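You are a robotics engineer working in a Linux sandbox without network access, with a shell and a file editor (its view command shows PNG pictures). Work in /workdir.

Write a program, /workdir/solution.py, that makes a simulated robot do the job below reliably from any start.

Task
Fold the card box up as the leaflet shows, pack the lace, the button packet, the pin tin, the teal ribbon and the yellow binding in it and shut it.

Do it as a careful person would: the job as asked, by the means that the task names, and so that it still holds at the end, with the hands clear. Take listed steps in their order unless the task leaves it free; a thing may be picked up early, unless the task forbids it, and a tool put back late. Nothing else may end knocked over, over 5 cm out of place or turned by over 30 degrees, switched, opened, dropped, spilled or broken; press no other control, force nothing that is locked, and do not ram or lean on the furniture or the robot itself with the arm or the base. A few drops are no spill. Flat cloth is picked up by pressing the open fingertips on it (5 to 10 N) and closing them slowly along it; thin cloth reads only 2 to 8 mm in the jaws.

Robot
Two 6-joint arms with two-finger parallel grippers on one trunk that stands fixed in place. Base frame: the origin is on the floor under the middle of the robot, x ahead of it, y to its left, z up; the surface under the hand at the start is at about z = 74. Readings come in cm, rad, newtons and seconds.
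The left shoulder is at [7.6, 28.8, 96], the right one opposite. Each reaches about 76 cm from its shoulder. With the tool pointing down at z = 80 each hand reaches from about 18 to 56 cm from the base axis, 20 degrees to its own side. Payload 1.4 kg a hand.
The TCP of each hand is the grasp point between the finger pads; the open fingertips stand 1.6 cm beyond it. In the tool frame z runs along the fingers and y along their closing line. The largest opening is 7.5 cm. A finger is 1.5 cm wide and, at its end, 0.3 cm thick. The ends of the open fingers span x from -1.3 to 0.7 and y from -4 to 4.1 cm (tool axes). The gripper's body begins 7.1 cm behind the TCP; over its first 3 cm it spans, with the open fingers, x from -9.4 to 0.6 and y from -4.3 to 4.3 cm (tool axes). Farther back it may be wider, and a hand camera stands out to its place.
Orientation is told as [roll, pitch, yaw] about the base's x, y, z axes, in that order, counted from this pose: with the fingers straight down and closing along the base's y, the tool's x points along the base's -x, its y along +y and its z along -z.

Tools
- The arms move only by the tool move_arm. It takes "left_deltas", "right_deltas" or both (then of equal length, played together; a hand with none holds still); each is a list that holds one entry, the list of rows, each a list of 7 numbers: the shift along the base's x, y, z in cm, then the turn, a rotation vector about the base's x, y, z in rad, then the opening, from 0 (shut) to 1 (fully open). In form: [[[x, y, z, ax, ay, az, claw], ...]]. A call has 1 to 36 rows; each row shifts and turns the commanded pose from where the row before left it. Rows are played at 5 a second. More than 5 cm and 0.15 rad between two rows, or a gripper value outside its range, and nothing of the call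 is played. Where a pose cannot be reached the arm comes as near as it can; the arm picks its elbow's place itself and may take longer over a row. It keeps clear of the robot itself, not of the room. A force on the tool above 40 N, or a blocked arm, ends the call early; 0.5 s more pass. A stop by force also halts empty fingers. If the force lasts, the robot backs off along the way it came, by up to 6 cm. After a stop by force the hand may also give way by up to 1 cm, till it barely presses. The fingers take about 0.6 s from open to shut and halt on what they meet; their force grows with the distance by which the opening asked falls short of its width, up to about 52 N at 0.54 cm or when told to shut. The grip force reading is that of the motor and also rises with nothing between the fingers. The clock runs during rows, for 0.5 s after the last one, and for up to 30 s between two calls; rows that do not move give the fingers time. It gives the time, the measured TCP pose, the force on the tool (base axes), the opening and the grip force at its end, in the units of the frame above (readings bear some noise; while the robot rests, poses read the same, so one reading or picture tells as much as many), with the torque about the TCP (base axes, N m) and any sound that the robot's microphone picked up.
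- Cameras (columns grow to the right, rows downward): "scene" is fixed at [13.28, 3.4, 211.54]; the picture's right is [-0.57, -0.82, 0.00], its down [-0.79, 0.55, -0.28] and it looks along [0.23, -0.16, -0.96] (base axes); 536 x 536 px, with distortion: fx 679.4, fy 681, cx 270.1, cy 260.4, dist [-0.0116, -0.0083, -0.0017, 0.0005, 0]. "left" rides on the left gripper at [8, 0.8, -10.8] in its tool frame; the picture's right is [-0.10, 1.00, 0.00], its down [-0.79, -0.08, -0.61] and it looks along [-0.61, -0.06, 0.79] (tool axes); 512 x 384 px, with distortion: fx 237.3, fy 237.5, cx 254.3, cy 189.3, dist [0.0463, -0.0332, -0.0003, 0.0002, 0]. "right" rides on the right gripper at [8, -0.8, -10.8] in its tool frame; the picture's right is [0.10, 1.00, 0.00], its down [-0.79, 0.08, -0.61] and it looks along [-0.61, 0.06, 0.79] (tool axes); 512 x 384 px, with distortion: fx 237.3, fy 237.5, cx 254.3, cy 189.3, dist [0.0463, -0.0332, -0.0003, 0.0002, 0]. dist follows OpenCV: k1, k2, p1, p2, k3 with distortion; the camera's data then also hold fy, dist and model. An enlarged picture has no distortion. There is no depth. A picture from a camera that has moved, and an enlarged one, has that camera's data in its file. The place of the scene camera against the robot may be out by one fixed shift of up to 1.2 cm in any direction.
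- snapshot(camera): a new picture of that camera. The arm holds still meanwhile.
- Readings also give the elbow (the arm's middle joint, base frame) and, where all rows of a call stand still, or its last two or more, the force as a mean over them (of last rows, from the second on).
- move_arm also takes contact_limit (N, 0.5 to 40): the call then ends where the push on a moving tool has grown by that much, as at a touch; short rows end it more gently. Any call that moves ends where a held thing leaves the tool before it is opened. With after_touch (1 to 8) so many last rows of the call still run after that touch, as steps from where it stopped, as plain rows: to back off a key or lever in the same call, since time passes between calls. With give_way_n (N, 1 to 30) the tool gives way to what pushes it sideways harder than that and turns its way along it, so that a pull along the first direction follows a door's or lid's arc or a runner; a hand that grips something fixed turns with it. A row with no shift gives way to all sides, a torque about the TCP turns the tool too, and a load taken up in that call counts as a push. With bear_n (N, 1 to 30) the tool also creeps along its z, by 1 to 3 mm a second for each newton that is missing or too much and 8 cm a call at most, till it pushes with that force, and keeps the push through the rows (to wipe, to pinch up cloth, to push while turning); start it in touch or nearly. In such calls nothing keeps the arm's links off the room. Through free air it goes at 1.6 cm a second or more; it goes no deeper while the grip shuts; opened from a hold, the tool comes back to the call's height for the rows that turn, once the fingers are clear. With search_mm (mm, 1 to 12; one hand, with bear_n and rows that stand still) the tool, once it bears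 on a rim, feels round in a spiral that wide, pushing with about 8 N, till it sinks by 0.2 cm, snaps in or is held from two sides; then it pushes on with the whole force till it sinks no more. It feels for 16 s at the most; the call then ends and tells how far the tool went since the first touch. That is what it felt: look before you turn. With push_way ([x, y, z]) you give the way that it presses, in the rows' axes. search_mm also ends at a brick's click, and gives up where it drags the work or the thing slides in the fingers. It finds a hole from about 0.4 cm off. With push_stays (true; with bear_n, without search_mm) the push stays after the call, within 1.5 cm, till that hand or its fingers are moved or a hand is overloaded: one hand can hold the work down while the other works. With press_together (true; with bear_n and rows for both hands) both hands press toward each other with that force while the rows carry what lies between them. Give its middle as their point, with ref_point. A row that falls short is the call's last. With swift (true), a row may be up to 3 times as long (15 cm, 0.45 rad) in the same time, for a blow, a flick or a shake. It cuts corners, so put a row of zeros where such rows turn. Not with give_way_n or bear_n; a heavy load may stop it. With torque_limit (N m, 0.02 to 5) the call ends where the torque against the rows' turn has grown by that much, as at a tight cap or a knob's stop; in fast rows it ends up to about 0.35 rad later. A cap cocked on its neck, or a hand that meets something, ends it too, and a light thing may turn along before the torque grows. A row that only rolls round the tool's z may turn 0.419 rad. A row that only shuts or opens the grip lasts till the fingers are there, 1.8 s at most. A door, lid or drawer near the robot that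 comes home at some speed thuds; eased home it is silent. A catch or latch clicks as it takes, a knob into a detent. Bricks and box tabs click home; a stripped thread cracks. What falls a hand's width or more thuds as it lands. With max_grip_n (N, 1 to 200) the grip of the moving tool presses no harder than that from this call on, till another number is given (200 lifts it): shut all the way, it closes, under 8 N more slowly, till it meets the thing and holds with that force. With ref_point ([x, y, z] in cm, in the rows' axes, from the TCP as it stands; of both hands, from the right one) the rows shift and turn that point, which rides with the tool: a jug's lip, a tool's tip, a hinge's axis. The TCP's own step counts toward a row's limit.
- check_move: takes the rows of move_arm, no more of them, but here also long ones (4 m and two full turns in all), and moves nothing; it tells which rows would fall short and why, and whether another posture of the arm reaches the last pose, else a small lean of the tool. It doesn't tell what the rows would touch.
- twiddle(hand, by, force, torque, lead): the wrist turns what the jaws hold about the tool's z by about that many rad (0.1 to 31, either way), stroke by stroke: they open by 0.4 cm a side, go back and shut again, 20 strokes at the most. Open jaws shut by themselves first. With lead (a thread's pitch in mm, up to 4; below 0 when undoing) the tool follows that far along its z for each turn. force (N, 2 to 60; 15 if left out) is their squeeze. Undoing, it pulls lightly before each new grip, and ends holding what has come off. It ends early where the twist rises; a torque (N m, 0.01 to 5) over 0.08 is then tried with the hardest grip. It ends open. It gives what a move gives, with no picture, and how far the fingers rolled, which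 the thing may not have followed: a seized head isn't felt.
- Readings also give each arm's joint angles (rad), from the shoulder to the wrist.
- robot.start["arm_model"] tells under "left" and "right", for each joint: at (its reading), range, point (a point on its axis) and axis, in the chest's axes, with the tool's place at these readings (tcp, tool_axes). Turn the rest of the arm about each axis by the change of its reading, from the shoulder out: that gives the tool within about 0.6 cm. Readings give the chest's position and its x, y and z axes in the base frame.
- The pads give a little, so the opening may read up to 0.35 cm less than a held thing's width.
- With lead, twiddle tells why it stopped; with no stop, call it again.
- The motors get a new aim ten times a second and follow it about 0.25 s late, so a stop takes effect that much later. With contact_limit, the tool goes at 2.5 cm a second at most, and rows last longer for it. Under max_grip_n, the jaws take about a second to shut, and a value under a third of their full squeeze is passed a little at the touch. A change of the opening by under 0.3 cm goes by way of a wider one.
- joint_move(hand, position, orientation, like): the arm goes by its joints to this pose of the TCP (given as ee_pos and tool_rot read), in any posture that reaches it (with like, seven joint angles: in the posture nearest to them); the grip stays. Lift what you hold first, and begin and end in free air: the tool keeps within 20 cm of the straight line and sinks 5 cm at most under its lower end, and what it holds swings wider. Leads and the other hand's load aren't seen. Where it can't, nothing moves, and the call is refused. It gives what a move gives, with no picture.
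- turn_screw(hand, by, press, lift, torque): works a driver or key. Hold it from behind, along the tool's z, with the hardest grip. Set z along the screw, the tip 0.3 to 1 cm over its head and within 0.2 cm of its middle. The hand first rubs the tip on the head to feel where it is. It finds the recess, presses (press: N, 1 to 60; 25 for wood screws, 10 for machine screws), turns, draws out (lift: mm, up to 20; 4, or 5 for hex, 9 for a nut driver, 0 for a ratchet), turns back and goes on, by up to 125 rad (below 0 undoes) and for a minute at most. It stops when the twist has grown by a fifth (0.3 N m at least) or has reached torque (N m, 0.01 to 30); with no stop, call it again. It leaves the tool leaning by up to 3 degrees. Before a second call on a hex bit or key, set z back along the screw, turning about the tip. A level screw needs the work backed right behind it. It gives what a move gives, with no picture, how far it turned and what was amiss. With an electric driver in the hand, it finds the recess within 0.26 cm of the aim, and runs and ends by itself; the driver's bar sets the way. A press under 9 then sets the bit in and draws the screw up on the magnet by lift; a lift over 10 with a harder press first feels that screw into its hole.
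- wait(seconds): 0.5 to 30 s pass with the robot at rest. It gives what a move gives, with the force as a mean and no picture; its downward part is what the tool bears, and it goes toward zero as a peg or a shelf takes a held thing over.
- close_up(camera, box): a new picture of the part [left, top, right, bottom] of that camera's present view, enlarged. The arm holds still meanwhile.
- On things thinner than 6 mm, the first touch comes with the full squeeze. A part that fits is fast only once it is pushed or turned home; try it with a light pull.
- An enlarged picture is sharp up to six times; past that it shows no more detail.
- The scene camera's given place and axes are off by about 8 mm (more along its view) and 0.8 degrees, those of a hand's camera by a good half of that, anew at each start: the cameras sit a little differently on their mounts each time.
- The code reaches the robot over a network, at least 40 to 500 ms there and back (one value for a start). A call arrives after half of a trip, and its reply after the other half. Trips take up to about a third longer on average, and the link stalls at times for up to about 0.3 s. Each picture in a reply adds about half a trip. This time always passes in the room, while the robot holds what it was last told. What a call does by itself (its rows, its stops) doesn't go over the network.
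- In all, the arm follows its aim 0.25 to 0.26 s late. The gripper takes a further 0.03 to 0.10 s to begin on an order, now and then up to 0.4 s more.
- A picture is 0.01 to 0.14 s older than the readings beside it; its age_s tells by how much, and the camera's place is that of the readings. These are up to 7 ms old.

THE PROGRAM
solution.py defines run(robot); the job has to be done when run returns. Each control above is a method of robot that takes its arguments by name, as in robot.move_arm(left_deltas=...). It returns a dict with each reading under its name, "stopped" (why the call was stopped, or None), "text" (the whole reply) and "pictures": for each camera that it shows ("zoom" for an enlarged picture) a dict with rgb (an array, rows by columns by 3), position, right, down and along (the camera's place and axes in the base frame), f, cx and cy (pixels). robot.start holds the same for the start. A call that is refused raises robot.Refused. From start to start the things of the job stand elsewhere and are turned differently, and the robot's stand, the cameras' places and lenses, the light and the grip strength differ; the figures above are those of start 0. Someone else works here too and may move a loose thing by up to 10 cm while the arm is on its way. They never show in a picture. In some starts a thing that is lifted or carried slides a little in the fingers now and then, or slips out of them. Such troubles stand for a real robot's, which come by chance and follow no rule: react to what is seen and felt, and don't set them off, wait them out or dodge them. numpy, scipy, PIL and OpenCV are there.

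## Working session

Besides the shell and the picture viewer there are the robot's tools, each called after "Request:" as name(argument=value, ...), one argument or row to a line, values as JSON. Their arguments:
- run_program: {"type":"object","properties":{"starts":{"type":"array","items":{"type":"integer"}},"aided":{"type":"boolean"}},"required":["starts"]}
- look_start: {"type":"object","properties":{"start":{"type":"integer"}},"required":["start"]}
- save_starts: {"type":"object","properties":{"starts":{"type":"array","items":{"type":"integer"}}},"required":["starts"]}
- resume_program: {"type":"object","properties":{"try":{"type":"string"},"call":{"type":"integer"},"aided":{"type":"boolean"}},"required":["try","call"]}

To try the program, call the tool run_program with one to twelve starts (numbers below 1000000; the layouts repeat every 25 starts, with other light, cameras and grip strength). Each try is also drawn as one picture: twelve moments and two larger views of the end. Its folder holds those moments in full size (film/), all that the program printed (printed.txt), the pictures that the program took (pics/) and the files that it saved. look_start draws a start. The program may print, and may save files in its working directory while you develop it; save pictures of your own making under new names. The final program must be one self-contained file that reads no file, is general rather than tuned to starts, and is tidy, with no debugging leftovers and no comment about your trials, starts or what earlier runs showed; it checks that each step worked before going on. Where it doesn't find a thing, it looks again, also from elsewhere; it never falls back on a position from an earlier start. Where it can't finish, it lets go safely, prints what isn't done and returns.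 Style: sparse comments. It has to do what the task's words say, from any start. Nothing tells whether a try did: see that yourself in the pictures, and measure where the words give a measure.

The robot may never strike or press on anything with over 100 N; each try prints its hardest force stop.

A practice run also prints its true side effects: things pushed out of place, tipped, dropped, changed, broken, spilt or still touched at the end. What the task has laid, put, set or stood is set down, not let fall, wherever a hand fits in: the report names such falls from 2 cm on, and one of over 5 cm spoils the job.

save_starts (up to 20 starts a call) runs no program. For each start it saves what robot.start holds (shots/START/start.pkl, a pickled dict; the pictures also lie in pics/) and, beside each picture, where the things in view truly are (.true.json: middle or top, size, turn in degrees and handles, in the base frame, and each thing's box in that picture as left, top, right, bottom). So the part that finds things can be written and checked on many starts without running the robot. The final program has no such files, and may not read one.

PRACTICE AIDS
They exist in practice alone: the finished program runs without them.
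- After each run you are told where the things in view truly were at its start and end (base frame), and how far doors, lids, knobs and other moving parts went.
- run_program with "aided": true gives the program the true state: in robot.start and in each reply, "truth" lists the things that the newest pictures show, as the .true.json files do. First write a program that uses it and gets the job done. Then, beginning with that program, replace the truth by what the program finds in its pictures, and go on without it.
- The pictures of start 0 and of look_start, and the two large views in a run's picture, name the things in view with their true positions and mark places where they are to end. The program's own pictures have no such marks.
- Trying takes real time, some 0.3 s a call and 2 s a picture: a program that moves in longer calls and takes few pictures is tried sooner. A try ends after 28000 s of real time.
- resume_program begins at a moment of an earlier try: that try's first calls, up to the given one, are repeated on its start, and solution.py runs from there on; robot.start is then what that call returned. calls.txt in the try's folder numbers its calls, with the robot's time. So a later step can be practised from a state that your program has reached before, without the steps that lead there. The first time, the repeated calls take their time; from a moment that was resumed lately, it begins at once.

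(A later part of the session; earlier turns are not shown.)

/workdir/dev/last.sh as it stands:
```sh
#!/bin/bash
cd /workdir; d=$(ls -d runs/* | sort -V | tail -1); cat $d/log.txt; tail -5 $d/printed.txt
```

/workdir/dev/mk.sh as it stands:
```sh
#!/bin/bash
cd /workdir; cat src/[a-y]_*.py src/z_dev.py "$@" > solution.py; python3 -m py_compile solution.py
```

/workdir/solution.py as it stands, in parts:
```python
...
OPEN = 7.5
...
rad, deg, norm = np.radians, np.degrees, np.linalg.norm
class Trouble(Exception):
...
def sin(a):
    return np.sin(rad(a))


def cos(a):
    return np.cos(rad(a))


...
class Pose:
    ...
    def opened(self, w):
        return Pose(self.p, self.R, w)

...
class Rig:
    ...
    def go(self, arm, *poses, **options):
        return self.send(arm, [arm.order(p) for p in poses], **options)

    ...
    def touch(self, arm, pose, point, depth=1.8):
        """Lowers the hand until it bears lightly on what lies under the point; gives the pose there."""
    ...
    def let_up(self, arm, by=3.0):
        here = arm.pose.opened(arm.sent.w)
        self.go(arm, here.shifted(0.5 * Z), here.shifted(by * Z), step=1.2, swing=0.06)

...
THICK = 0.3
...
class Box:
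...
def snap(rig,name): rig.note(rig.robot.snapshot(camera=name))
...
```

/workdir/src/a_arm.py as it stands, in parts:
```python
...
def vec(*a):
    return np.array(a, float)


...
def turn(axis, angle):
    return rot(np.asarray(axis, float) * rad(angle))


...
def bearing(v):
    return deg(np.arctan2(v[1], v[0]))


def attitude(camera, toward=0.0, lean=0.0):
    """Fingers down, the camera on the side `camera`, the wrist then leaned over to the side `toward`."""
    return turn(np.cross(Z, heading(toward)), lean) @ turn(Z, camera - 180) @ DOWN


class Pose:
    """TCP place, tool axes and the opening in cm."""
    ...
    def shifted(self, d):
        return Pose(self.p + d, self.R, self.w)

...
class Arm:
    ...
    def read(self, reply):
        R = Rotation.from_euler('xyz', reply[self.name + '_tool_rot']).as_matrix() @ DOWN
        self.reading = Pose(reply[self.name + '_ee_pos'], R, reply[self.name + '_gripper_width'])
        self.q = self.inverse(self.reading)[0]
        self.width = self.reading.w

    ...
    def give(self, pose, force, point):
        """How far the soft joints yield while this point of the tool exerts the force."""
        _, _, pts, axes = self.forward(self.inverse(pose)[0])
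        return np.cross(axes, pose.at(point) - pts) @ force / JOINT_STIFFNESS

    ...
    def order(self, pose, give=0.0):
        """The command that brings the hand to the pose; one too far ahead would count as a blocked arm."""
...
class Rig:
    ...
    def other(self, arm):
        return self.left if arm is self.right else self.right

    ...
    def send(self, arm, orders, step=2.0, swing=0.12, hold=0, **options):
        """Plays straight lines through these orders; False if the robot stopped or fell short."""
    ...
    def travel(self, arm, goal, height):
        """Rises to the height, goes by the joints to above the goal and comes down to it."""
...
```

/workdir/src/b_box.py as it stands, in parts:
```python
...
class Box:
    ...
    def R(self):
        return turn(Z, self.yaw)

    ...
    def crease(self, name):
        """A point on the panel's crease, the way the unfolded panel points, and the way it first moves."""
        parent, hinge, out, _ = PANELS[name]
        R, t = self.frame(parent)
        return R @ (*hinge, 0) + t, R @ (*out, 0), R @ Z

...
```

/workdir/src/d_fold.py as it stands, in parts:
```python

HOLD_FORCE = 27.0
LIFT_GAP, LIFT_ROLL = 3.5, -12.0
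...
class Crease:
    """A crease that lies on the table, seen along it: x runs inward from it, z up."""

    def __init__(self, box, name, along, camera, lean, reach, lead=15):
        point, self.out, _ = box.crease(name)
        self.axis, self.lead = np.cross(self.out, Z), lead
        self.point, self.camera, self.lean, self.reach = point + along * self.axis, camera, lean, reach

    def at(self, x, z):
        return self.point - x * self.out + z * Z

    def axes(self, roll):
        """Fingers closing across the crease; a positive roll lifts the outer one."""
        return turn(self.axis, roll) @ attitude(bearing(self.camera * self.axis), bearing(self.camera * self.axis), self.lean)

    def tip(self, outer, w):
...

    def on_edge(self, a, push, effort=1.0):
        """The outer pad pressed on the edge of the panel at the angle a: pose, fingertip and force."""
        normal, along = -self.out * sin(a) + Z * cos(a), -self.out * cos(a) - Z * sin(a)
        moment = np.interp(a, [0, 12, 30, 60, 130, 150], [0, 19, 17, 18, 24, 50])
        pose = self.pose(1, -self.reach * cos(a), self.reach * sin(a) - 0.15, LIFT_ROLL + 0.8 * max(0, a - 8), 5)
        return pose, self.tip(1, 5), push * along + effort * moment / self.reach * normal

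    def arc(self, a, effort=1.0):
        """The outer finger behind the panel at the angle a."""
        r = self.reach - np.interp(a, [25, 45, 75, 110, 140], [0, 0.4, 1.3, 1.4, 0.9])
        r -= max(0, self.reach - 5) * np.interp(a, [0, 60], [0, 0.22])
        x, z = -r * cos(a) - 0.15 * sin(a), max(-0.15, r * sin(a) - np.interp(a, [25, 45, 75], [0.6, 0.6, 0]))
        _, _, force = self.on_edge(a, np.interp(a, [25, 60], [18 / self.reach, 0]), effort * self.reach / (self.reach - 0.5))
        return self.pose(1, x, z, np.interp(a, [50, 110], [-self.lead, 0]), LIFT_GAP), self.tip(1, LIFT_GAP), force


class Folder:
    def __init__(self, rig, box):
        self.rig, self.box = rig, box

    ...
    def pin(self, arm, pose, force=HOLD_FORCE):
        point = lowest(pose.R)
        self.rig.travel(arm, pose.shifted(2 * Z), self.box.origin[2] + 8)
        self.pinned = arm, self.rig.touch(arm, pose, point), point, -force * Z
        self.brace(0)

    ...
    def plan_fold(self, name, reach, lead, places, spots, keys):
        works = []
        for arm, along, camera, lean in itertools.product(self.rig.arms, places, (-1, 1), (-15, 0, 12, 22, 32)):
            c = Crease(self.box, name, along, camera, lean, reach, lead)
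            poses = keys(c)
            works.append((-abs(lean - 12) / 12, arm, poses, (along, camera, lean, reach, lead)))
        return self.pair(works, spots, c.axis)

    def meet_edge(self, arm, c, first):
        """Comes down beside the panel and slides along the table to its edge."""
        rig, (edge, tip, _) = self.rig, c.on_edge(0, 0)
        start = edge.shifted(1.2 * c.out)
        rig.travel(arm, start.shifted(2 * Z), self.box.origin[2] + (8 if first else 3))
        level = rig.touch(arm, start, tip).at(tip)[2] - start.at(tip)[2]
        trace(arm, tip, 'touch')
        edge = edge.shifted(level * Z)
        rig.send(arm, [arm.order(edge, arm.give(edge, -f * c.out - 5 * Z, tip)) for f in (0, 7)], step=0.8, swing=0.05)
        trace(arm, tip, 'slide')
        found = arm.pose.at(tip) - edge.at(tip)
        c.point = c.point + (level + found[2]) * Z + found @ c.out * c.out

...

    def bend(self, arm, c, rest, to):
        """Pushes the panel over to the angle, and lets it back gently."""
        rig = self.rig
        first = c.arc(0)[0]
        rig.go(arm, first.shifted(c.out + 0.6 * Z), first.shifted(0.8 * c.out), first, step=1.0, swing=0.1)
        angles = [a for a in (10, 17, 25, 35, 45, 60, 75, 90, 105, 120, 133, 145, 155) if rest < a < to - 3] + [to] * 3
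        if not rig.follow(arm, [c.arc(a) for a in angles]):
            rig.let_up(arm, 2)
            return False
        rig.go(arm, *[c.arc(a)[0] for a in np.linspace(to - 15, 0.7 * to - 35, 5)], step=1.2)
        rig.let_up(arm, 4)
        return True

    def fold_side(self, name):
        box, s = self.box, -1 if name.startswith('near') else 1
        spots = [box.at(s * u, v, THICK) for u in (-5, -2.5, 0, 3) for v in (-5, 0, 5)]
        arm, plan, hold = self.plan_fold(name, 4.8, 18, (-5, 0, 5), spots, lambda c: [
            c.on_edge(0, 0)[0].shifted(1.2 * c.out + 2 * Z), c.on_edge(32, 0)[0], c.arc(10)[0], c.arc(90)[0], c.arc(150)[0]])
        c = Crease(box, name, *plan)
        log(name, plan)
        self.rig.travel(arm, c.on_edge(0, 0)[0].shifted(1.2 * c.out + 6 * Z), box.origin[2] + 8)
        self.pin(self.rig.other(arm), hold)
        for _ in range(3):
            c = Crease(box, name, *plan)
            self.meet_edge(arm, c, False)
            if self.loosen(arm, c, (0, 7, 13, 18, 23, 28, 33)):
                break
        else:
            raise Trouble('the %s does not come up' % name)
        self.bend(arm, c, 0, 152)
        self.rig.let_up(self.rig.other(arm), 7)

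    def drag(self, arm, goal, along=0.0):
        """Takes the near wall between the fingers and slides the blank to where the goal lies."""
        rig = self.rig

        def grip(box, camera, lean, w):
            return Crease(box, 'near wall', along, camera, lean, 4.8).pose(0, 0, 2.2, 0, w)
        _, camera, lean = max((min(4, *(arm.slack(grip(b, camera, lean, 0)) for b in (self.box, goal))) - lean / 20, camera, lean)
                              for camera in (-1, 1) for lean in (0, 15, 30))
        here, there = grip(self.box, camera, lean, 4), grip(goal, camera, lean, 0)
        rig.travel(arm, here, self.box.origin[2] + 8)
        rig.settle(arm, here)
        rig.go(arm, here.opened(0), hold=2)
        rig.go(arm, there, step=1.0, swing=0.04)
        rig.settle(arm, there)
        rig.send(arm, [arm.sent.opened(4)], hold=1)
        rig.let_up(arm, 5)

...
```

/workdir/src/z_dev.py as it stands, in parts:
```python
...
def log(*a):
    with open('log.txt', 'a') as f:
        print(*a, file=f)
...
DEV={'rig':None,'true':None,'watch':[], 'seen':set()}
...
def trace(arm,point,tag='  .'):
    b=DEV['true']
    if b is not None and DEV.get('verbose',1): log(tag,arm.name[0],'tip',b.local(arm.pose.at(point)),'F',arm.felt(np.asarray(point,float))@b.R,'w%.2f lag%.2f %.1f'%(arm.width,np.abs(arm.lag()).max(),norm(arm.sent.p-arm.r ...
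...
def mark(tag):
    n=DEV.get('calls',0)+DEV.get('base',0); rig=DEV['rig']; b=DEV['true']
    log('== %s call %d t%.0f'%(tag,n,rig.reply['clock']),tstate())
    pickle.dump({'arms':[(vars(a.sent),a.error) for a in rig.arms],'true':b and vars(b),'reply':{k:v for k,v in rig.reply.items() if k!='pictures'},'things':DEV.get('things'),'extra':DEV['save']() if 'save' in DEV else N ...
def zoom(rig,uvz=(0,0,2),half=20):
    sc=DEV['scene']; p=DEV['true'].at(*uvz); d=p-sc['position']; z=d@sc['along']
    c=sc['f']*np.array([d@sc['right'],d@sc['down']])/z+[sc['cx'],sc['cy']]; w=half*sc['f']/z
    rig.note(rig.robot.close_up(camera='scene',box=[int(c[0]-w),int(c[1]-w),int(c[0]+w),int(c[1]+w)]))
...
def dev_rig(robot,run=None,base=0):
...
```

View /tmp/a.png

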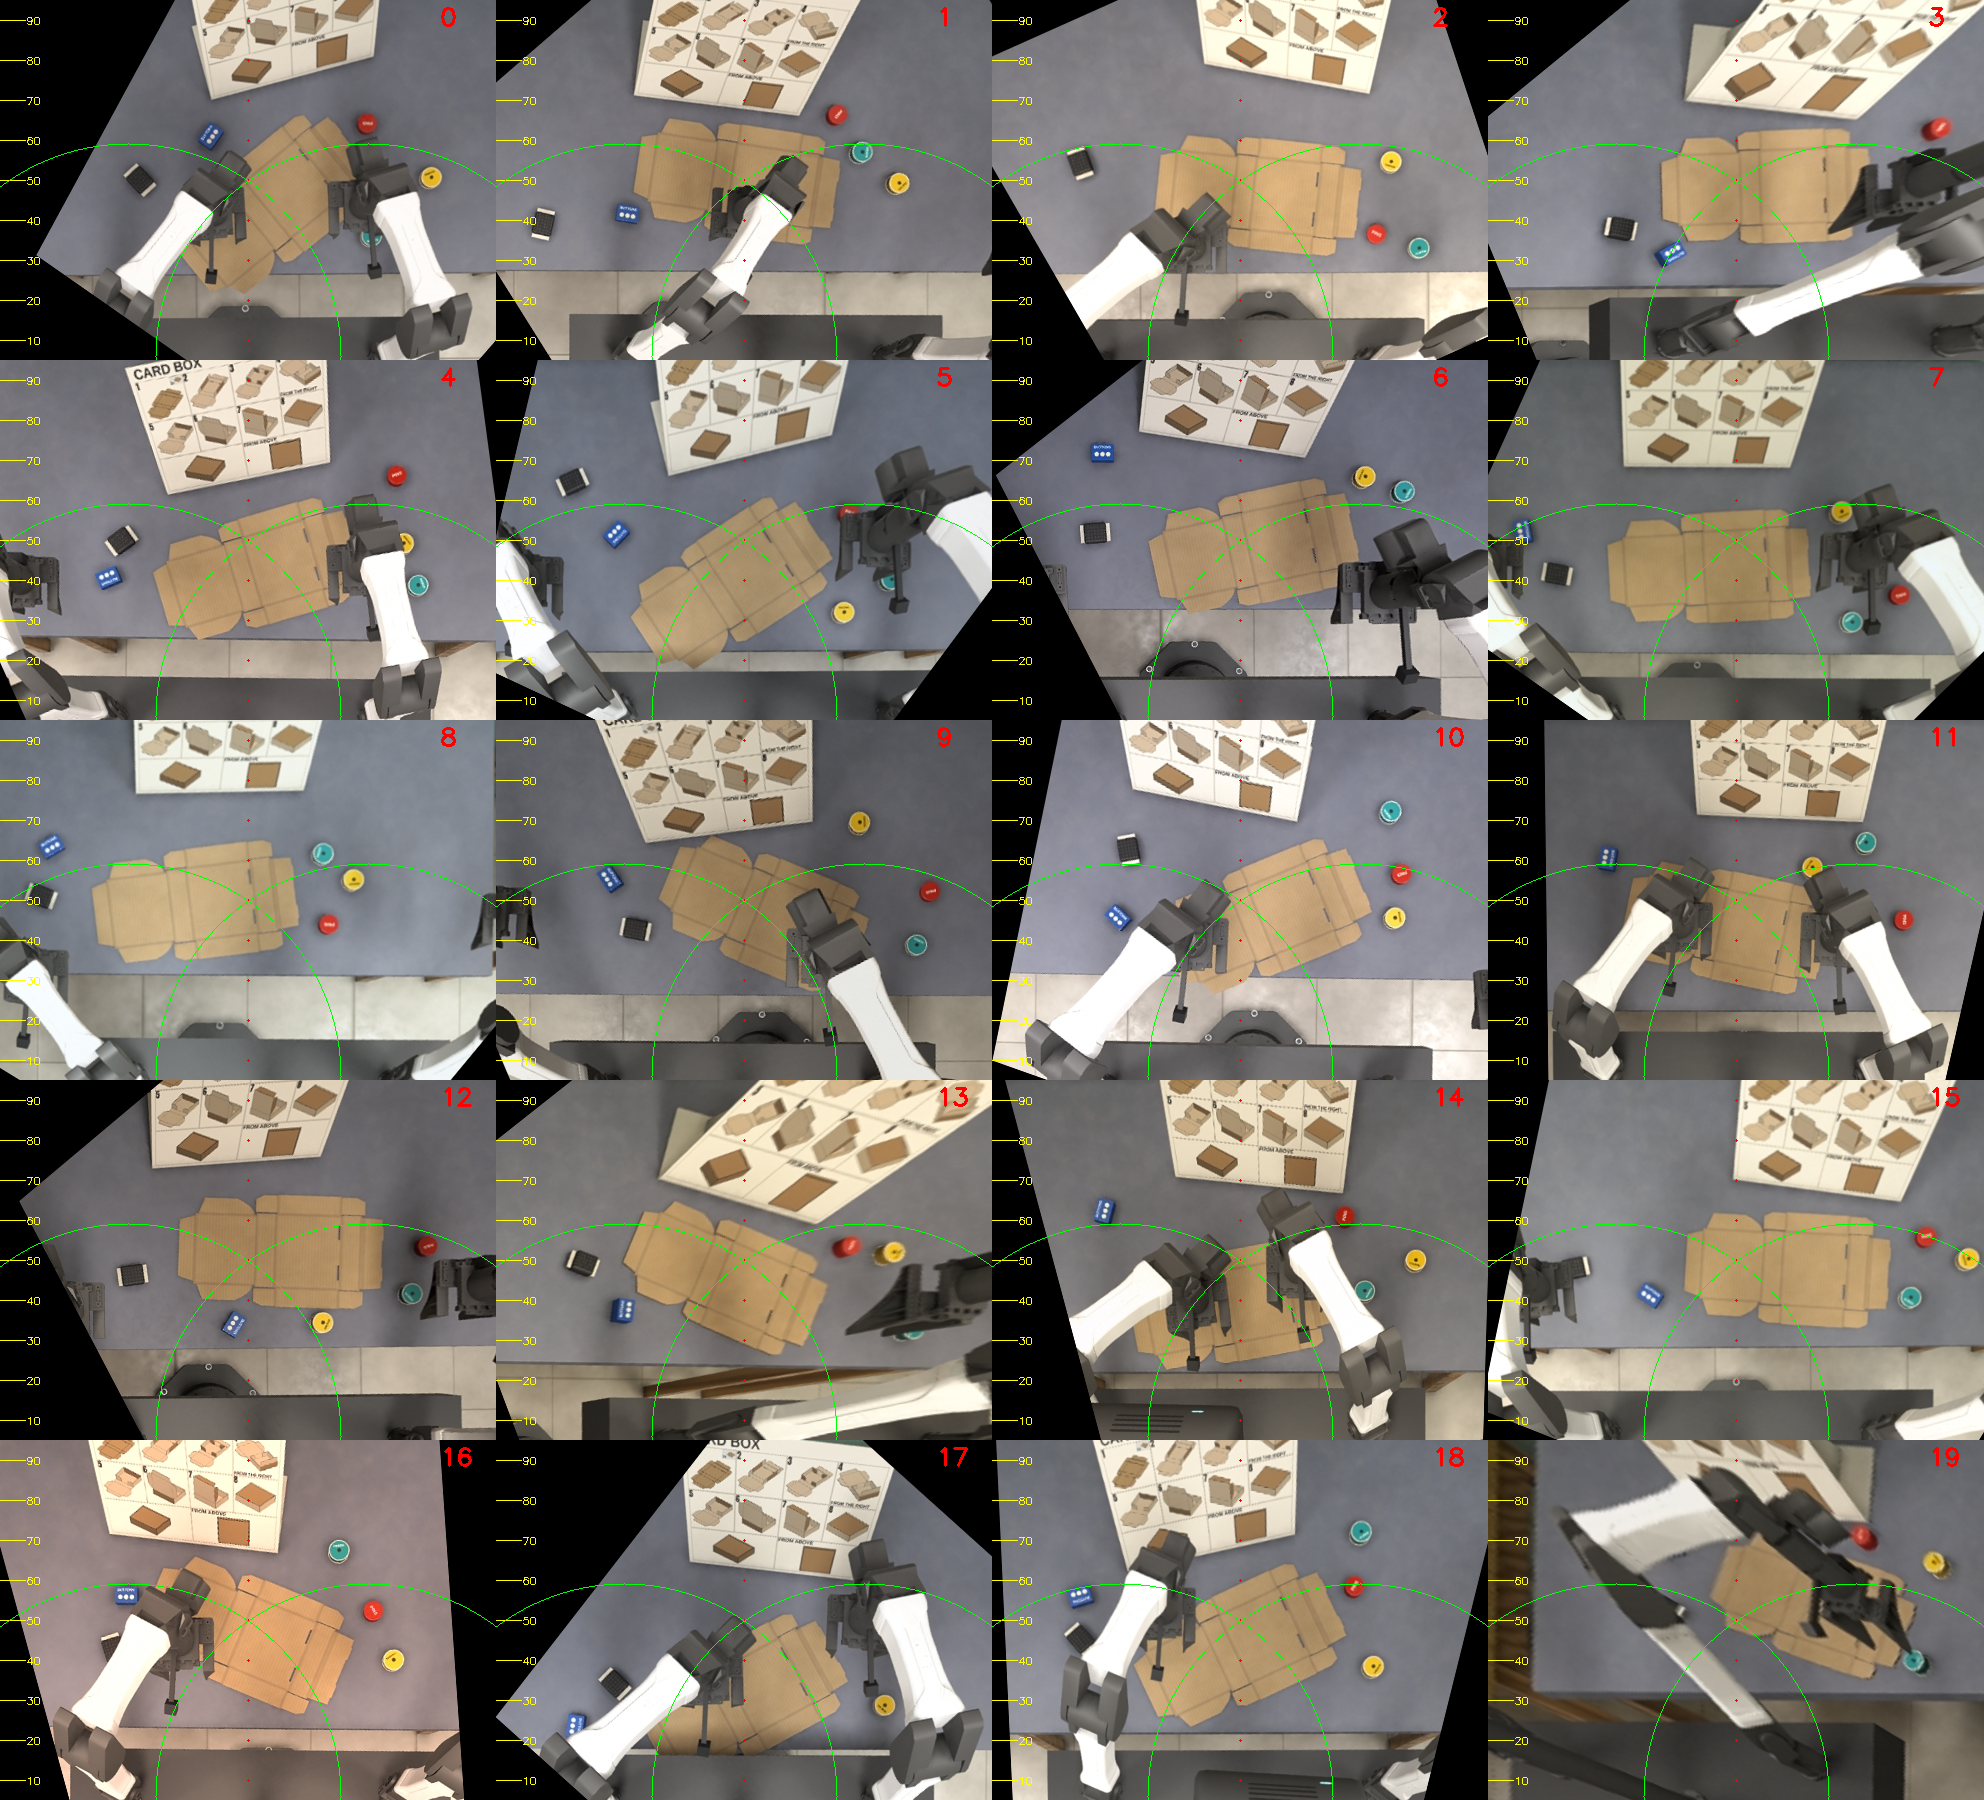

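```bash
cd /workdir; python3 - <<'E'
import re
p='src/d_fold.py'; s=open(p).read()
s=s.replace('''    def __init__(self, box, name, along, camera, lean, reach, lead=15):
        point, self.out, _ = box.crease(name)
''','''    def __init__(self, box, name, along, camera, lean, reach, lead=15):
        point, self.out, _ = box.crease(name)
        if reach < 0:
            self.out, reach = -self.out, -reach
''')
s=s.replace('''        return turn(self.axis, roll) @ attitude(bearing(self.camera * self.axis), bearing(self.camera * self.axis), self.lean)
''','''        side = bearing(self.camera * self.axis)
        return turn(self.axis, roll) @ attitude(side + self.toe, side + self.toe, self.lean)
''')
s=s.replace('''self.reach = point + along * self.axis, camera, lean, reach
''','''self.reach = point + along * self.axis, camera, lean, reach
        self.toe = 0
''')
open(p,'w').write(s)
E
cat > dev/g1.py <<'E'
def park(rig,arm): rig.travel(arm,Pose(vec(31,-24*arm.sign,88),attitude(180+20*arm.sign)),84)
def parks(rig): park(rig,rig.left); park(rig,rig.right)
def toe(c):
    best=None
    for t in (-7,7):
        c.toe=t; R=c.axes(-12); low=c.tip(1,5); high=low*vec(-1,1,1)
        if (R@(low-high))@c.out<0: best=t
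    c.toe=best or 0
    return c
def run(robot):
    rig=dev_rig(robot); box=DEV['true']; fo=Folder(rig,box)
    parks(rig); DEV['watch']=['near wall','far wall','back','lid','far wing']
    arm,plan,hold=fo.plan_fold('far wall',-23.1,18,(-5,0,5),[box.at(10.8,v,.3) for v in (-5,0,5)],lambda c:[c.on_edge(0,0)[0].shifted(1.2*c.out+2*Z),c.on_edge(40,0)[0]]); log(plan)
    fo.pin(rig.other(arm),hold); mark('pinned')
    c=toe(Crease(box,'far wall',*plan)); log(c.toe)
    fo.meet_edge(arm,c,True); mark('met')
    for a in (0,4,8,12,16,20,25,30,35,40):
        pose,tip,force=c.on_edge(a,7.5,1.6)
        rig.send(arm,[arm.order(pose,arm.give(pose,force,tip))],step=1,swing=.06); trace(arm,tip)
    zoom(rig)
    for a,n,e in ((30,7,1),(20,6,.5),(14,3,0),(12,-2,0)):
        pose,tip,force=c.on_edge(a,n,e)
        rig.send(arm,[arm.order(pose,arm.give(pose,force,tip))],step=1,swing=.06); trace(arm,tip)
    zoom(rig); mark('propped')
E
dev/mk.sh dev/g1.py
```

```text
(no output)
```

Request:
run_program(
  starts=[14],
  aided=true,
)

```text
start 14: the program ran to its end; ended at 44 s after 29 calls; force stops 0; side effects: trim box right side is still touched; picture: runs/035_start14/film.png
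truly, at the start (base frame, cm): card box middle [40.1, -4.6, 74.1], turned 10.0 degrees; lace middle [35.9, 34.5, 74.9], turned 166.0 degrees; card box inside top [40.1, -4.4, 74.3], turned 10.0 degrees; button packet middle [62.3, 33.9, 74.9], turned -16.0 degrees; pin tin middle [60.5, -25.9, 74.9], turned -12.0 degrees; teal ribbon middle [42.0, -30.7, 74.9], turned 151.0 degrees; yellow binding middle [49.5, -43.3, 74.9], turned 73.0 degrees; card box left back ear middle [26.9, 3.7, 74.1], turned to 0.0 degrees (shut 90.0, open 0.0); card box left lid wing middle [26.0, 14.1, 74.1], turned to 0.0 degrees (shut 90.0, open 0.0); card box back wall middle [38.2, 5.8, 74.1], turned to -0.0 degrees (shut 90.0, open 0.0); card box left side middle [28.7, -6.6, 74.1], turned to 0.0 degrees (shut 90.0, open 0.0); card box lid middle [36.4, 15.7, 74.1], turned to 0.0 degrees (shut 90.0, open 0.0); card box left front ear middle [30.6, -17.2, 74.1], turned to -0.0 degrees (shut 90.0, open 0.0); card box front wall middle [42.0, -15.0, 74.1], turned to -0.0 degrees (shut 90.0, open 0.0); card box wall top middle [42.5, -17.7, 74.1], turned to -0.0 degrees (shut 90.0, open 0.0); card box lid flap middle [34.7, 25.2, 74.1], turned to 0.0 degrees (shut 90.0, open 0.0)
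truly, at the end (base frame, cm): card box middle [40.5, -4.6, 74.4], turned 11.0 degrees; lace middle [35.9, 34.5, 74.9], turned 166.0 degrees; card box inside top [40.4, -4.5, 74.5], turned 11.0 degrees; button packet middle [62.3, 33.9, 74.9], turned -16.0 degrees; pin tin middle [60.5, -25.9, 74.9], turned -12.0 degrees; teal ribbon middle [42.0, -30.7, 74.9], turned 151.0 degrees; yellow binding middle [49.5, -43.3, 74.9], turned 73.0 degrees; card box right side middle [51.8, -2.5, 74.1], turned to 1.4 degrees (shut 90.0, open 0.0); card box left side middle [29.1, -6.8, 74.7], turned to 0.3 degrees (shut 90.0, open 0.0); card box right back ear middle [49.9, 7.8, 74.2], turned to 0.4 degrees (shut 90.0, open 0.0); card box left front ear middle [31.1, -17.3, 74.7], turned to -0.3 degrees (shut 90.0, open 0.0); card box right front ear middle [53.8, -13.1, 74.2], turned to 0.1 degrees (shut 90.0, open 0.0); card box left back ear middle [27.2, 3.6, 74.7], turned to -0.2 degrees (shut 90.0, open 0.0); card box back wall middle [38.5, 5.8, 74.4], turned to 0.1 degrees (shut 90.0, open 0.0); card box front wall middle [42.4, -15.0, 74.4], turned to 0.5 degrees (shut 90.0, open 0.0); card box wall top middle [42.9, -17.7, 74.4], turned to -0.1 degrees (shut 90.0, open 0.0)
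truly, parts that move: card box left back ear turns from 90 (shut) to 0 (open) degrees: 0 at the start, -0.2 to 0 on the way, -0.2 at the end; card box left lid wing turns from 90 (shut) to 0 (open) degrees: 0 at the start, 0 to 0 on the way, 0 at the end; card box back wall turns from 90 (shut) to 0 (open) degrees: -0 at the start, -0 to 9.6 on the way, 0.1 at the end; card box left side turns from 90 (shut) to 0 (open) degrees: 0 at the start, -0.1 to 5.9 on the way, 0.3 at the end; card box lid turns from 90 (shut) to 0 (open) degrees: 0 at the start, 0 to 0 on the way, 0 at the end; card box left front ear turns from 90 (shut) to 0 (open) degrees: -0 at the start, -0.3 to -0 on the way, -0.3 at the end; card box front wall turns from 90 (shut) to 0 (open) degrees: -0 at the start, -0 to 1.1 on the way, 0.5 at the end; card box wall top turns from 90 (shut) to 0 (open) degrees: -0 at the start, -0.1 to -0 on the way, -0.1 at the end
```

```bash
cd /workdir; dev/last.sh
```

```text
pair right hold [11.07  0.77  1.75] [ 0.19 -0.43 -0.88] room 4.2 merit 6.0
(0, -1, 12, -23.1, 18)
== pinned call 8 t17 (40.1 -4.6 10) 
7
touch r tip [-14.96   0.07   0.02] F [ 1.81  0.86 -8.72] w4.99 lag0.03 0.8 (40.1 -4.6 10) nW-0 fW-0 B0 L0? fw0?
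slide r tip [-13.88   0.03   0.11] F [ 6.77  0.19 -5.43] w5.02 lag0.12 4.0 (40.3 -4.6 10) nW-0 fW0 B0 L0? fw0?
== met call 13 t27 (40.3 -4.6 10) 
  . r tip [-13.78   0.04   0.17] F [ 7.31  0.15 -0.37] w5.05 lag0.14 5.8 (40.4 -4.6 10) nW-0 fW0 B0 L0? fw0?
  . r tip [-13.8    0.04   1.46] F [ 6.47 -0.14  2.86] w5.03 lag0.14 5.8 (40.5 -4.6 10 tilt(3, 74.6)) nW0 fW3 B1 L0? fw0?
  . r tip [-13.66   0.01   3.04] F [ 6.53 -0.11  2.71] w5.03 lag0.13 5.8 (40.5 -4.6 10 tilt(7, 75.2)) nW2 fW7 B2 L0? fw0?
  . r tip [-13.47   0.02   4.66] F [ 6.85 -0.01  1.94] w5.03 lag0.13 5.8 (40.6 -4.6 10 tilt(11, 75.8)) nW3 fW10 B3 L0? fw0?
  . r tip [-13.2    0.     6.43] F [ 7.08  0.27 -0.38] w5.03 lag0.14 5.5 (40.8 -4.6 10 tilt(15, 76.5)) nW4 fW15 B4 L0? fw0?
  . r tip [-12.91   0.12   8.05] F [ 7.08  0.27 -1.62] w5.03 lag0.15 5.4 (41.0 -4.5 11 tilt(19, 77.2)) nW5 fW19 B5 L0? fw0?
  . r tip [-12.47   0.12   9.75] F [ 6.91  0.28 -1.5 ] w5.03 lag0.15 5.2 (41.3 -4.5 11 tilt(24, 77.8)) nW5 fW23 B7 L0? fw0?
  . r tip [-11.93   0.13  11.36] F [ 6.83  0.26 -1.34] w5.03 lag0.14 5.2 (41.6 -4.5 11 tilt(28, 78.5)) nW5 fW28 B8 L0? fw0?
  . r tip [-11.27   0.03  13.  ] F [ 6.68  0.38 -1.84] w5.03 lag0.15 5.0 (42.0 -4.4 11 tilt(33, 79.1)) nW6 fW32 B10 L0? fw0?
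  . r tip [-4.39  0.7  13.98] F [ 1.19 -0.06 -1.05] w4.97 lag0.03 0.9 (40.5 -4.6 11 tilt(1, 74.4)) nW0 fW1 B0 L0? fw1
NOTE ['2.60 times; it has an f, cx and cy of its own']
  . r tip [-6.08  0.98 11.31] F [-0.04 -0.06  0.85] w4.97 lag0.00 0.2 (40.5 -4.6 11 tilt(1, 74.4)) nW0 fW1 B0 L0? fw1?
  . r tip [-8.25  1.14  8.34] F [-0.65 -0.14  1.94] w4.97 lag0.01 0.3 (40.5 -4.6 11 tilt(1, 74.4)) nW0 fW1 B0 L0? fw1?
  . r tip [-11.2    0.9    5.93] F [-0.4  -0.26  1.45] w4.97 lag0.01 0.2 (40.5 -4.6 11 tilt(1, 74.4)) nW0 fW1 B0 L0? fw1?
  . r tip [-14.78  -0.18   4.54] F [-0.53  0.18  1.22] w4.97 lag0.01 0.2 (40.5 -4.6 11 tilt(1, 74.4)) nW0 fW1 B0 L0? fw1?
NOTE ['2.60 times; it has an f, cx and cy of its own']
== propped call 29 t44 (40.5 -4.6 11 tilt(1, 74.4)) fW1 fw1?
```

```bash
cd /workdir; for r in 015 020; do echo == $r; cat runs/${r}_start14/log.txt 2>/dev/null| cut -c1-200 | head -40; done; cat dev/pinch.py
```

```text
== 015
above a 0.0 [40.1 -4.6] 10.0 w 7.51 gf 0.1 in [-7.48 -3.96  6.04] out [-14.99  -3.96   6.04] th0.0 [ 1.22 -0.01 -0.7 ]
touch8 a 0.0 [40.1 -4.6] 10.0 w 7.51 gf 0.1 in [ 0.72 -3.94  0.25] out [-6.72 -3.94  1.26] th7.7 [-0.19 -0.48  1.4 ]
touch-8 a 0.0 [40.1 -4.6] 10.0 w 7.51 gf 0.1 in [ 0.71 -4.05  1.26] out [-6.73 -4.05  0.21] th-8.0 [ 0.14 -0.33  2.2 ]
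down a 0.0 [40.1 -4.6] 10.0 w 7.51 gf 0.0 in [-7.33 -3.96  0.44] out [-14.83  -3.98  -0.04] th-3.7 [-0.4  -0.54  2.6 ]
press a 0.0 [40.1 -4.6] 10.0 w 7.43 gf 0.0 in [-7.95 -3.99 -0.14] out [-15.37  -4.03  -0.34] th-1.5 [ 7.19  0.46 25.7 ]
NOTE ['stops so far: 1, the hardest at 40 N', 'stopped in row 5 (right hand): the force on the tool passed its limit at 40 N (the readings are from after the stop); the commanded pose is now the measu
squeeze a 0.4 [40.3 -4.6] 11.0 w 6.25 gf 0.2 in [-8.42 -4.05  0.21] out [-14.66  -3.97  -0.02] th-2.1 [0.08 0.39 0.9 ]
NOTE ['stops so far: 1, the hardest at 40 N']
roll0 a 4.2 [40.2 -4.6] 11.0 w 5.47 gf 11.0 in [-9.05 -4.03 -0.27] out [-14.52  -3.95  -0.01] th2.7 [-1.95  0.99 26.5 ]
NOTE ['stops so far: 1, the hardest at 40 N']
roll4 a 8.7 [40.2 -4.6] 11.0 w 5.47 gf 9.5 in [-8.96 -3.99 -0.18] out [-14.4   -3.92   0.42] th6.3 [-0.89  1.19 26.1 ]
NOTE ['stops so far: 1, the hardest at 40 N']
roll8 a 13.1 [40.2 -4.6] 11.0 w 5.45 gf 8.4 in [-8.83 -3.94 -0.12] out [-14.2   -3.88   0.81] th9.8 [-1.07 -0.81 25.4 ]
NOTE ['stops so far: 1, the hardest at 40 N']
roll12 a 17.7 [40.2 -4.6] 11.0 w 5.38 gf 7.5 in [-8.79 -3.92 -0.09] out [-14.02  -3.85   1.16] th13.5 [-0.67 -0.28 26.1 ]
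NOTE ['stops so far: 1, the hardest at 40 N']
roll16 a 22.0 [40.2 -4.6] 11.0 w 5.09 gf 11.9 in [-9.04 -3.89 -0.04] out [-13.88  -3.84   1.54] th18.1 [ 0.56  0.81 24.4 ]
NOTE ['stops so far: 1, the hardest at 40 N']
roll20 a 26.0 [40.2 -4.6] 11.0 w 5.08 gf 10.6 in [-9.   -3.91 -0.04] out [-13.72  -3.85   1.83] th21.6 [-1.69  0.23 24.1 ]
NOTE ['stops so far: 1, the hardest at 40 N']
roll25 a 31.7 [40.2 -4.6] 11.0 w 5.01 gf 7.2 in [-8.95 -3.88 -0.02] out [-13.43  -3.84   2.23] th26.7 [-1.49  0.19 24.  ]
NOTE ['stops so far: 1, the hardest at 40 N']
NOTE ['stops so far: 1, the hardest at 40 N']
NOTE ['stops so far: 1, the hardest at 40 N']
rest a 10.2 [40.2 -4.6] 11.0 w 7.47 gf 0.1 in [-8.09 -3.83  5.24] out [-15.5   -3.81   6.14] th6.9 [0.25 0.26 0.  ]
== 020
== start call 103 t194 (40.6 -4.7 13) nW86 nF-30 nB-30
pair left hold [-5.01 -0.81  1.75] [ 0.17  0.44 -0.88] room 3.2 merit 3.3
(-5, -1, 32, 4.8)
touch l tip [15.34  4.8   0.11] F [ 0.76 -1.03 -2.74] w7.45 (40.6 -4.6 13) fW0 fF0?
slide l tip [14.22  4.8   0.05] F [-4.08  0.41 -0.71] w7.50 (40.6 -4.6 13) fW0 fF0?
press l tip [14.57  5.21 -0.21] F [  5.86  -1.9  -23.05] w7.42 (40.6 -4.6 13) fW-0 fF0?
squeeze l tip [14.35  5.2  -0.26] F [  3.98  -1.48 -21.62] w5.57 (40.6 -4.6 13) fW0 fF0?
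NOTE ['stopped in row 11 (left hand): the arm was blocked (hand on something outside); the commanded pose is now the measured one']
rolled l tip [11.55  4.94  1.49] F [0. 0. 0.] w2.66 (40.7 -4.6 12) fW0 fF0?
off l tip [14.87  5.4   2.79] F [ 0.65 -0.78 -0.17] w7.47 (40.3 -4.6 13) fW0 fF0?
== lifted call 121 t235 (40.3 -4.6 13) nW86 nF-30 nB-30
class Pinch:
    """Folds a panel that lies on the table: x runs inward from its crease, z up from the crease."""
    def __init__(s, rig, h, hinge, out, side, r, lean=0.0):
        s.rig, s.h, s.hinge, s.out, s.r = rig, h, hinge, out, r
        s.along = np.cross(out, Z) * side
        s.side, s.lean = side, lean
    def frame(s, th):
        z = np.sin(rad(th)) * s.out - np.cos(rad(th)) * Z
        y = np.cross(z, s.along)
        return rot(y * rad(s.lean)) @ np.c_[s.along, y, z]
    def pose(s, d, th, w, z=0.15, P=0.0, F=0.0, M=0.0, g=None):
        R = s.frame(th)
        tip = np.array([0.55 * np.sign(R[2, 0] * -1) if abs(s.lean) > 2 else 0, -np.sign(R[:, 1] @ s.out) * (w / 2 + 0.3 * (th > 0)), 1.6])
        p = s.hinge - s.out * (d + 0.3 * (th > 0) * np.cos(rad(th))) + Z * z - R @ tip
        return s.rig.loaded(s.h, (p, R, w / 7.5 if g is None else g), -F * s.out - P * Z, tip, M * np.cross(s.out, Z))
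    def read(s):
        p, R = s.rig.pose(s.h); w = s.rig.last[s.h + '_gripper_width']; k = np.sign(R[:, 1] @ s.out)
        t = [p + R @ [0, j * k * w / 2, 1.6] - s.hinge for j in (-1, 1)]
        return [np.array([-a @ s.out, a[2]]) for a in t], np.degrees(np.arcsin(k * R[2, 1])), w
    def edge(s, a):
        a = rad(a)
        return np.array([-s.r * np.cos(a) - 0.15 * np.sin(a), s.r * np.sin(a) - 0.15 * np.cos(a)])
    def contact(s, d, th, a):
        """Opening, and height of the panel's edge on the outer pad."""
        t = rad(th); c = np.array([-np.cos(t), np.sin(t)]); i = np.array([d, 0.15 + 0.3 * max(0, np.sin(t))])
        e = s.edge(a) - i
        if a - th <= 90:
            return e @ c, e @ [np.sin(t), np.cos(t)]
        n = np.array([-np.sin(rad(a)), -np.cos(rad(a))])
        return (0.15 - i @ n) / (c @ n), 0.0
    def stick(s, d, a0, th0, a):
        h0 = s.contact(d, th0, a0)[1]
        return min(np.arange(-10, 60, .25), key=lambda th: abs(s.contact(d, th, a)[1] - h0) + 9 * (a - th > 90))
```

```bash
cd /workdir; python3 - <<'E'
p='src/d_fold.py'; s=open(p).read()
s=s.replace('''        if reach < 0:
            self.out, reach = -self.out, -reach
''','')
s=s.replace('''        self.toe = 0
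''','')
s=s.replace('''        side = bearing(self.camera * self.axis)
        return turn(self.axis, roll) @ attitude(side + self.toe, side + self.toe, self.lean)
''','''        side = bearing(self.camera * self.axis)
        side += self.camera * np.clip(self.lean / 2, -5, 5)
        return turn(self.axis, roll) @ attitude(side, side, self.lean)
''')
s=s.replace('''    def arc(self, a, effort=1.0):''','''    def pinch(self, roll, w, press):
        """The outer pad on the panel's edge and the inner fingertip dragging on the card: pose and (force, point) pairs."""
        a = deg(np.arcsin(max(0, w * sin(roll) - THICK) / self.reach))
        inner = press * np.interp(roll, [-1, 5], [0, 1])
        push = FRICTION * inner + 4
        lift = (np.interp(a, [0, 12], [0, 19]) / self.reach - push * sin(a)) / cos(a) - (press - inner)
        pose = self.pose(1, -self.reach * cos(a), self.reach * sin(a) - 0.15, roll, w)
        return pose, [(inner * (FRICTION * self.out - Z), self.tip(-1, w)), (lift * Z - push * self.out, self.tip(1, w))]

    def arc(self, a, effort=1.0):''')
s=s.replace("HOLD_FORCE = 27.0","HOLD_FORCE, FRICTION = 24.0, 0.45")
a=s.index('    def meet_edge'); b=s.index('    def bend')
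s=s[:a]+'''    def meet_edge(self, arm, c, height):
        """Comes down beside the panel and slides along the table to its edge."""
        rig, edge, tip = self.rig, c.pinch(-10, OPEN, 0)[0], c.tip(1, OPEN)
        start = edge.shifted(1.2 * c.out)
        rig.travel(arm, start.shifted(2 * Z), self.box.origin[2] + height)
        level = rig.touch(arm, start, tip).at(tip)[2] - start.at(tip)[2]
        trace(arm, tip, 'touch')
        edge = edge.shifted(level * Z)
        rig.send(arm, [arm.order(edge, arm.give(edge, -f * c.out - 5 * Z, tip)) for f in (0, 7)], step=0.8, swing=0.05)
        trace(arm, tip, 'slide')
        found = arm.pose.at(tip) - edge.at(tip)
        c.point = c.point + (level + found[2]) * Z + found @ c.out * c.out

    def loosen(self, arm, c):
        """Pinches the flat panel's edge and rolls the hand until the crease gives, so that it stays off the table."""
        def order(roll, w, press):
            pose, loads = c.pinch(roll, w, press)
            sunk = pose.shifted(-0.012 * press * Z)
            return arm.order(sunk, sum(arm.give(pose, *load) for load in loads))
        rig, shut = self.rig, c.reach + 0.3
        rig.send(arm, [order(-6, OPEN, 10), order(-3, OPEN, 22)], step=1.0, swing=0.06)
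        trace(arm, c.tip(1, OPEN), 'press')
        steps = zip((1, 5, 9, 13, 17, 21, 25), np.linspace(OPEN, max(shut, 5.3), 7) - 0.1)
        done = rig.send(arm, [order(roll, w, 24) for roll, w in steps], step=4.0, swing=0.14)
        trace(arm, c.tip(1, arm.width), 'rolled'); log('grip', rig.reply[arm.name + '_grip_force'])
        here = arm.pose
        rig.go(arm, here.shifted(0.3 * Z), here.shifted(0.8 * Z).opened(OPEN), c.arc(0)[0].shifted(1.5 * c.out + 1.5 * Z), step=1.2, swing=0.1)
        trace(arm, c.tip(1, arm.width), 'back')
        return done

'''+s[b:]
a=s.index('    def on_edge'); b=s.index('    def pinch')
s=s[:a]+s[b:]
s=s.replace('''        _, _, force = self.on_edge(a, np.interp(a, [25, 60], [18 / self.reach, 0]), effort * self.reach / (self.reach - 0.5))
''','''        normal, along = -self.out * sin(a) + Z * cos(a), -self.out * cos(a) - Z * sin(a)
        moment = np.interp(a, [0, 12, 30, 60, 130, 160], [0, 19, 17, 18, 24, 45])
        force = np.interp(a, [25, 60], [18 / self.reach, 0]) * along + effort * moment / (self.reach - 0.5) * normal
''')
a=s.index('    def fold_side'); b=s.index('    def drag')
s=s[:a]+'''    def fold_side(self, name, to=160):
        box, s = self.box, -1 if name.startswith('near') else 1
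        spots = [box.at(s * u, v, THICK) for u in (-5, -2.5, 0, 3) for v in (-5, 0, 5)]
        arm, plan, hold = self.plan_fold(name, 4.8, 18, (-5, 0, 5), spots, lambda c: [
            c.pinch(-10, OPEN, 0)[0].shifted(1.2 * c.out + 2 * Z), c.pinch(25, 5.2, 0)[0], c.arc(10)[0], c.arc(90)[0], c.arc(to)[0]])
        c = Crease(box, name, *plan)
        log(name, plan)
        self.rig.travel(arm, c.pinch(-10, OPEN, 0)[0].shifted(1.2 * c.out + 6 * Z), box.origin[2] + 8)
        self.pin(self.rig.other(arm), hold)
        for _ in range(3):
            c = Crease(box, name, *plan)
            self.meet_edge(arm, c, 3)
            self.loosen(arm, c)
            if box.angle[name] > 2:
                break
        else:
            raise Trouble('the %s does not come up' % name)
        self.bend(arm, c, 5, to)
        self.rig.let_up(self.rig.other(arm), 7)

'''+s[b:]
s=s.replace("(-15, 0, 12, 22, 32)","(-16, -8, 0, 8, 16, 24)").replace("-abs(lean - 12) / 12","-abs(lean - 4) / 10")
s=s.replace("(10, 17, 25, 35, 45, 60, 75, 90, 105, 120, 133, 145, 155)","(10, 17, 25, 35, 45, 60, 75, 90, 105, 120, 133, 145, 155, 165)")
open(p,'w').write(s)
E
cat > dev/g1.py <<'E'
def park(rig,arm): rig.travel(arm,Pose(vec(31,-24*arm.sign,88),attitude(180+20*arm.sign)),84)
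def parks(rig):
    for a in sorted(rig.arms,key=lambda a:a.sign*a.pose.p[1]): park(rig,a)
def run(robot):
    rig=dev_rig(robot); box=DEV['true']; fo=Folder(rig,box)
    parks(rig); DEV['watch']=['near wall']
    try: fo.fold_side('near wall')
    except Trouble as e: log(e)
    parks(rig); snap(rig,'scene'); mark('near')
E
dev/mk.sh dev/g1.py; python3 - <<'E'
exec(open('/workdir/solution.py').read())
b=Box([40,0,74],0)
for cam in (-1,1):
  for lean in (-16,16):
    c=Crease(b,'near wall',0,cam,lean,4.8); R=c.axes(0); low=c.tip(1,5); high=low*vec(-1,1,1); print(cam,lean,(R@(low-high))@c.out,(R@(low-high))[2])
E
```

```text
-1 -16 0.09215742479281559 -0.30320109139869916
-1 16 0.09215742479281519 -0.3032010913986991
1 -16 0.09215742479281558 -0.30320109139869916
1 16 0.09215742479281547 -0.30320109139869916
```

```bash
cd /workdir; sed -i 's/side += self.camera \* np.clip/side -= self.camera * np.clip/' src/d_fold.py; dev/mk.sh dev/g1.py; cat > dev/logs.sh <<'E'
#!/bin/bash
cd /workdir; for d in $(ls -d runs/* | sort -V | tail -$1); do echo "#### $d"; cat $d/log.txt | grep -v "times; it has" | cut -c1-${W:-170}; grep -v '^$' $d/printed.txt | tail -${T:-3}; done
E
chmod +x dev/logs.sh
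```

```text
(no output)
```

Request:
run_program(
  starts=[14],
  aided=true,
)

```text
start 14: the program ran to its end; ended at 71 s after 35 calls; force stops 2, the hardest at 43 N; side effects: none; picture: runs/036_start14/film.png
truly, at the start (base frame, cm): card box middle [40.1, -4.6, 74.1], turned 10.0 degrees; lace middle [35.9, 34.5, 74.9], turned 166.0 degrees; card box inside top [40.1, -4.4, 74.3], turned 10.0 degrees; button packet middle [62.3, 33.9, 74.9], turned -16.0 degrees; pin tin middle [60.5, -25.9, 74.9], turned -12.0 degrees; teal ribbon middle [42.0, -30.7, 74.9], turned 151.0 degrees; yellow binding middle [49.5, -43.3, 74.9], turned 73.0 degrees; card box left back ear middle [26.9, 3.7, 74.1], turned to 0.0 degrees (shut 90.0, open 0.0); card box left lid wing middle [26.0, 14.1, 74.1], turned to 0.0 degrees (shut 90.0, open 0.0); card box back wall middle [38.2, 5.8, 74.1], turned to -0.0 degrees (shut 90.0, open 0.0); card box left side middle [28.7, -6.6, 74.1], turned to 0.0 degrees (shut 90.0, open 0.0); card box lid middle [36.4, 15.7, 74.1], turned to 0.0 degrees (shut 90.0, open 0.0); card box left front ear middle [30.6, -17.2, 74.1], turned to -0.0 degrees (shut 90.0, open 0.0); card box front wall middle [42.0, -15.0, 74.1], turned to -0.0 degrees (shut 90.0, open 0.0); card box wall top middle [42.5, -17.7, 74.1], turned to -0.0 degrees (shut 90.0, open 0.0); card box lid flap middle [34.7, 25.2, 74.1], turned to 0.0 degrees (shut 90.0, open 0.0)
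truly, at the end (base frame, cm): card box middle [41.2, -4.5, 74.2], turned 10.0 degrees; lace middle [35.9, 34.5, 74.9], turned 166.0 degrees; card box inside top [41.2, -4.3, 74.3], turned 10.0 degrees; button packet middle [62.3, 33.9, 74.9], turned -16.0 degrees; pin tin middle [60.5, -25.9, 74.9], turned -12.0 degrees; teal ribbon middle [42.0, -30.7, 74.9], turned 151.0 degrees; yellow binding middle [49.5, -43.3, 74.9], turned 73.0 degrees; card box left front ear middle [31.6, -17.0, 74.2], turned to 0.4 degrees (shut 90.0, open 0.0); card box lid flap middle [36.0, 25.3, 74.1], turned to 0.0 degrees (shut 90.0, open 0.0); card box left lid wing middle [27.2, 14.4, 74.2], turned to 0.0 degrees (shut 90.0, open 0.0); card box lid middle [37.7, 15.8, 74.1], turned to 0.0 degrees (shut 90.0, open 0.0); card box inner wall middle [43.9, -20.3, 74.2], turned to -0.0 degrees (shut 90.0, open 0.0); card box wall top middle [43.5, -17.6, 74.2], turned to 0.0 degrees (shut 90.0, open 0.0); card box front wall middle [43.0, -14.9, 74.2], turned to 0.1 degrees (shut 90.0, open 0.0); card box left side middle [29.8, -6.5, 74.2], turned to 1.2 degrees (shut 90.0, open 0.0); card box right lid wing middle [48.0, 17.9, 74.2], turned to 0.0 degrees (shut 90.0, open 0.0)
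truly, parts that move: card box left back ear turns from 90 (shut) to 0 (open) degrees: 0 at the start, 0 to 0.7 on the way, 0.7 at the end; card box left lid wing turns from 90 (shut) to 0 (open) degrees: 0 at the start, 0 to 0 on the way, 0 at the end; card box back wall turns from 90 (shut) to 0 (open) degrees: -0 at the start, -0 to 0.2 on the way, -0 at the end; card box left side turns from 90 (shut) to 0 (open) degrees: 0 at the start, -0.2 to 1.6 on the way, 1.2 at the end; card box lid turns from 90 (shut) to 0 (open) degrees: 0 at the start, 0 to 0 on the way, 0 at the end; card box left front ear turns from 90 (shut) to 0 (open) degrees: -0 at the start, -0 to 0.4 on the way, 0.4 at the end; card box front wall turns from 90 (shut) to 0 (open) degrees: -0 at the start, -0 to 0.2 on the way, 0.1 at the end; card box wall top turns from 90 (shut) to 0 (open) degrees: -0 at the start, -0 to -0 on the way, 0 at the end
```

```bash
cd /workdir; dev/logs.sh 1
```

```text
#### runs/036_start14
pair right hold [5.74 0.59 1.7 ] [-0.12 -0.63 -0.77] room 2.8 merit 4.8
near wall (0, -1, 8, 4.8, 18)
touch r tip [-14.98   0.04   0.  ] F [ 0.94  0.44 -7.09] w7.43 lag0.03 0.8 (40.1 -4.6 10) nW0
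slide r tip [-13.91   0.     0.06] F [ 6.9   0.11 -5.42] w7.51 lag0.14 4.5 (40.2 -4.6 10) nW-0
press r tip [-14.06  -0.05  -0.18] F [  4.3    0.07 -22.7 ] w7.44 lag0.13 3.0 (40.2 -4.6 10) nW-0
rolled r tip [-12.44  -0.01   1.89] F [ -2.23  -0.01 -27.74] w5.04 lag0.27 6.9 (40.2 -4.6 10) nW2
grip 0.2
NOTE ['right hand out of reach, approached as far as the arm can: row 1 (row 1: the arm would meet the other arm; short by 0.4 cm and 0.017 rad)']
back r tip [-12.48  -0.     1.94] F [0. 0. 0.] w5.07 lag0.00 0.0 (40.2 -4.6 10) nW2
NOTE ['right hand out of reach, approached as far as the arm can: row 1 (row 1: the arm would meet the other arm; short by 2.8 cm and 0.0 rad)']
NOTE ['stopped in row 5 (right hand): the force on the tool passed its limit at 43 N (the readings are from after the stop); the commanded pose is now the measured one']
touch r tip [-15.96  -0.77  -0.07] F [ 1.83  0.99 -8.05] w7.49 lag0.08 1.1 (40.2 -4.6 10) nW2
slide r tip [-15.71  -0.85  -0.06] F [ 9.12  0.35 -7.67] w7.50 lag0.21 6.4 (40.2 -4.6 10) nW2
press r tip [-15.91  -0.82  -0.2 ] F [  3.84   0.62 -23.57] w7.50 lag0.17 2.9 (40.2 -4.6 10) nW2
rolled r tip [-13.21  -0.5    1.75] F [ -3.5    0.96 -28.64] w5.08 lag0.27 6.3 (40.2 -4.6 10) nW2
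grip 0.1
back r tip [-16.21   0.38   0.75] F [-6.3  -0.97 13.84] w3.47 lag0.05 1.2 (40.2 -4.6 10) nW2
touch r tip [-14.04   0.58   0.23] F [-0.8  -0.08 -2.98] w7.47 lag0.03 1.4 (40.2 -4.6 10) nW-0
slide r tip [-13.7    0.46   0.27] F [ 5.8  -0.29 -3.87] w7.50 lag0.14 3.7 (40.8 -4.5 10) nW-0
press r tip [-13.74   0.5    0.05] F [  3.68  -0.31 -21.89] w7.49 lag0.16 2.9 (41.1 -4.5 10) nW-0
NOTE ['right hand out of reach, approached as far as the arm can: row 8 (row 8: the arm would meet the other arm; short by 1.1 cm and 0.017 rad)']
rolled r tip [-11.19   0.69   1.52] F [0. 0. 0.] w5.07 lag0.00 0.0 (41.1 -4.5 10) nW1
grip 0.0
NOTE ['stopped in row 9 (right hand): the force on the tool passed its limit at 43 N (the readings are from after the stop); the commanded pose is now the measured one']
back r tip [-11.61   0.2    0.38] F [0. 0. 0.] w3.47 lag0.00 0.0 (41.1 -4.5 10) nW1
the near wall does not come up
== near call 35 t71 (41.2 -4.5 10) nW1
```

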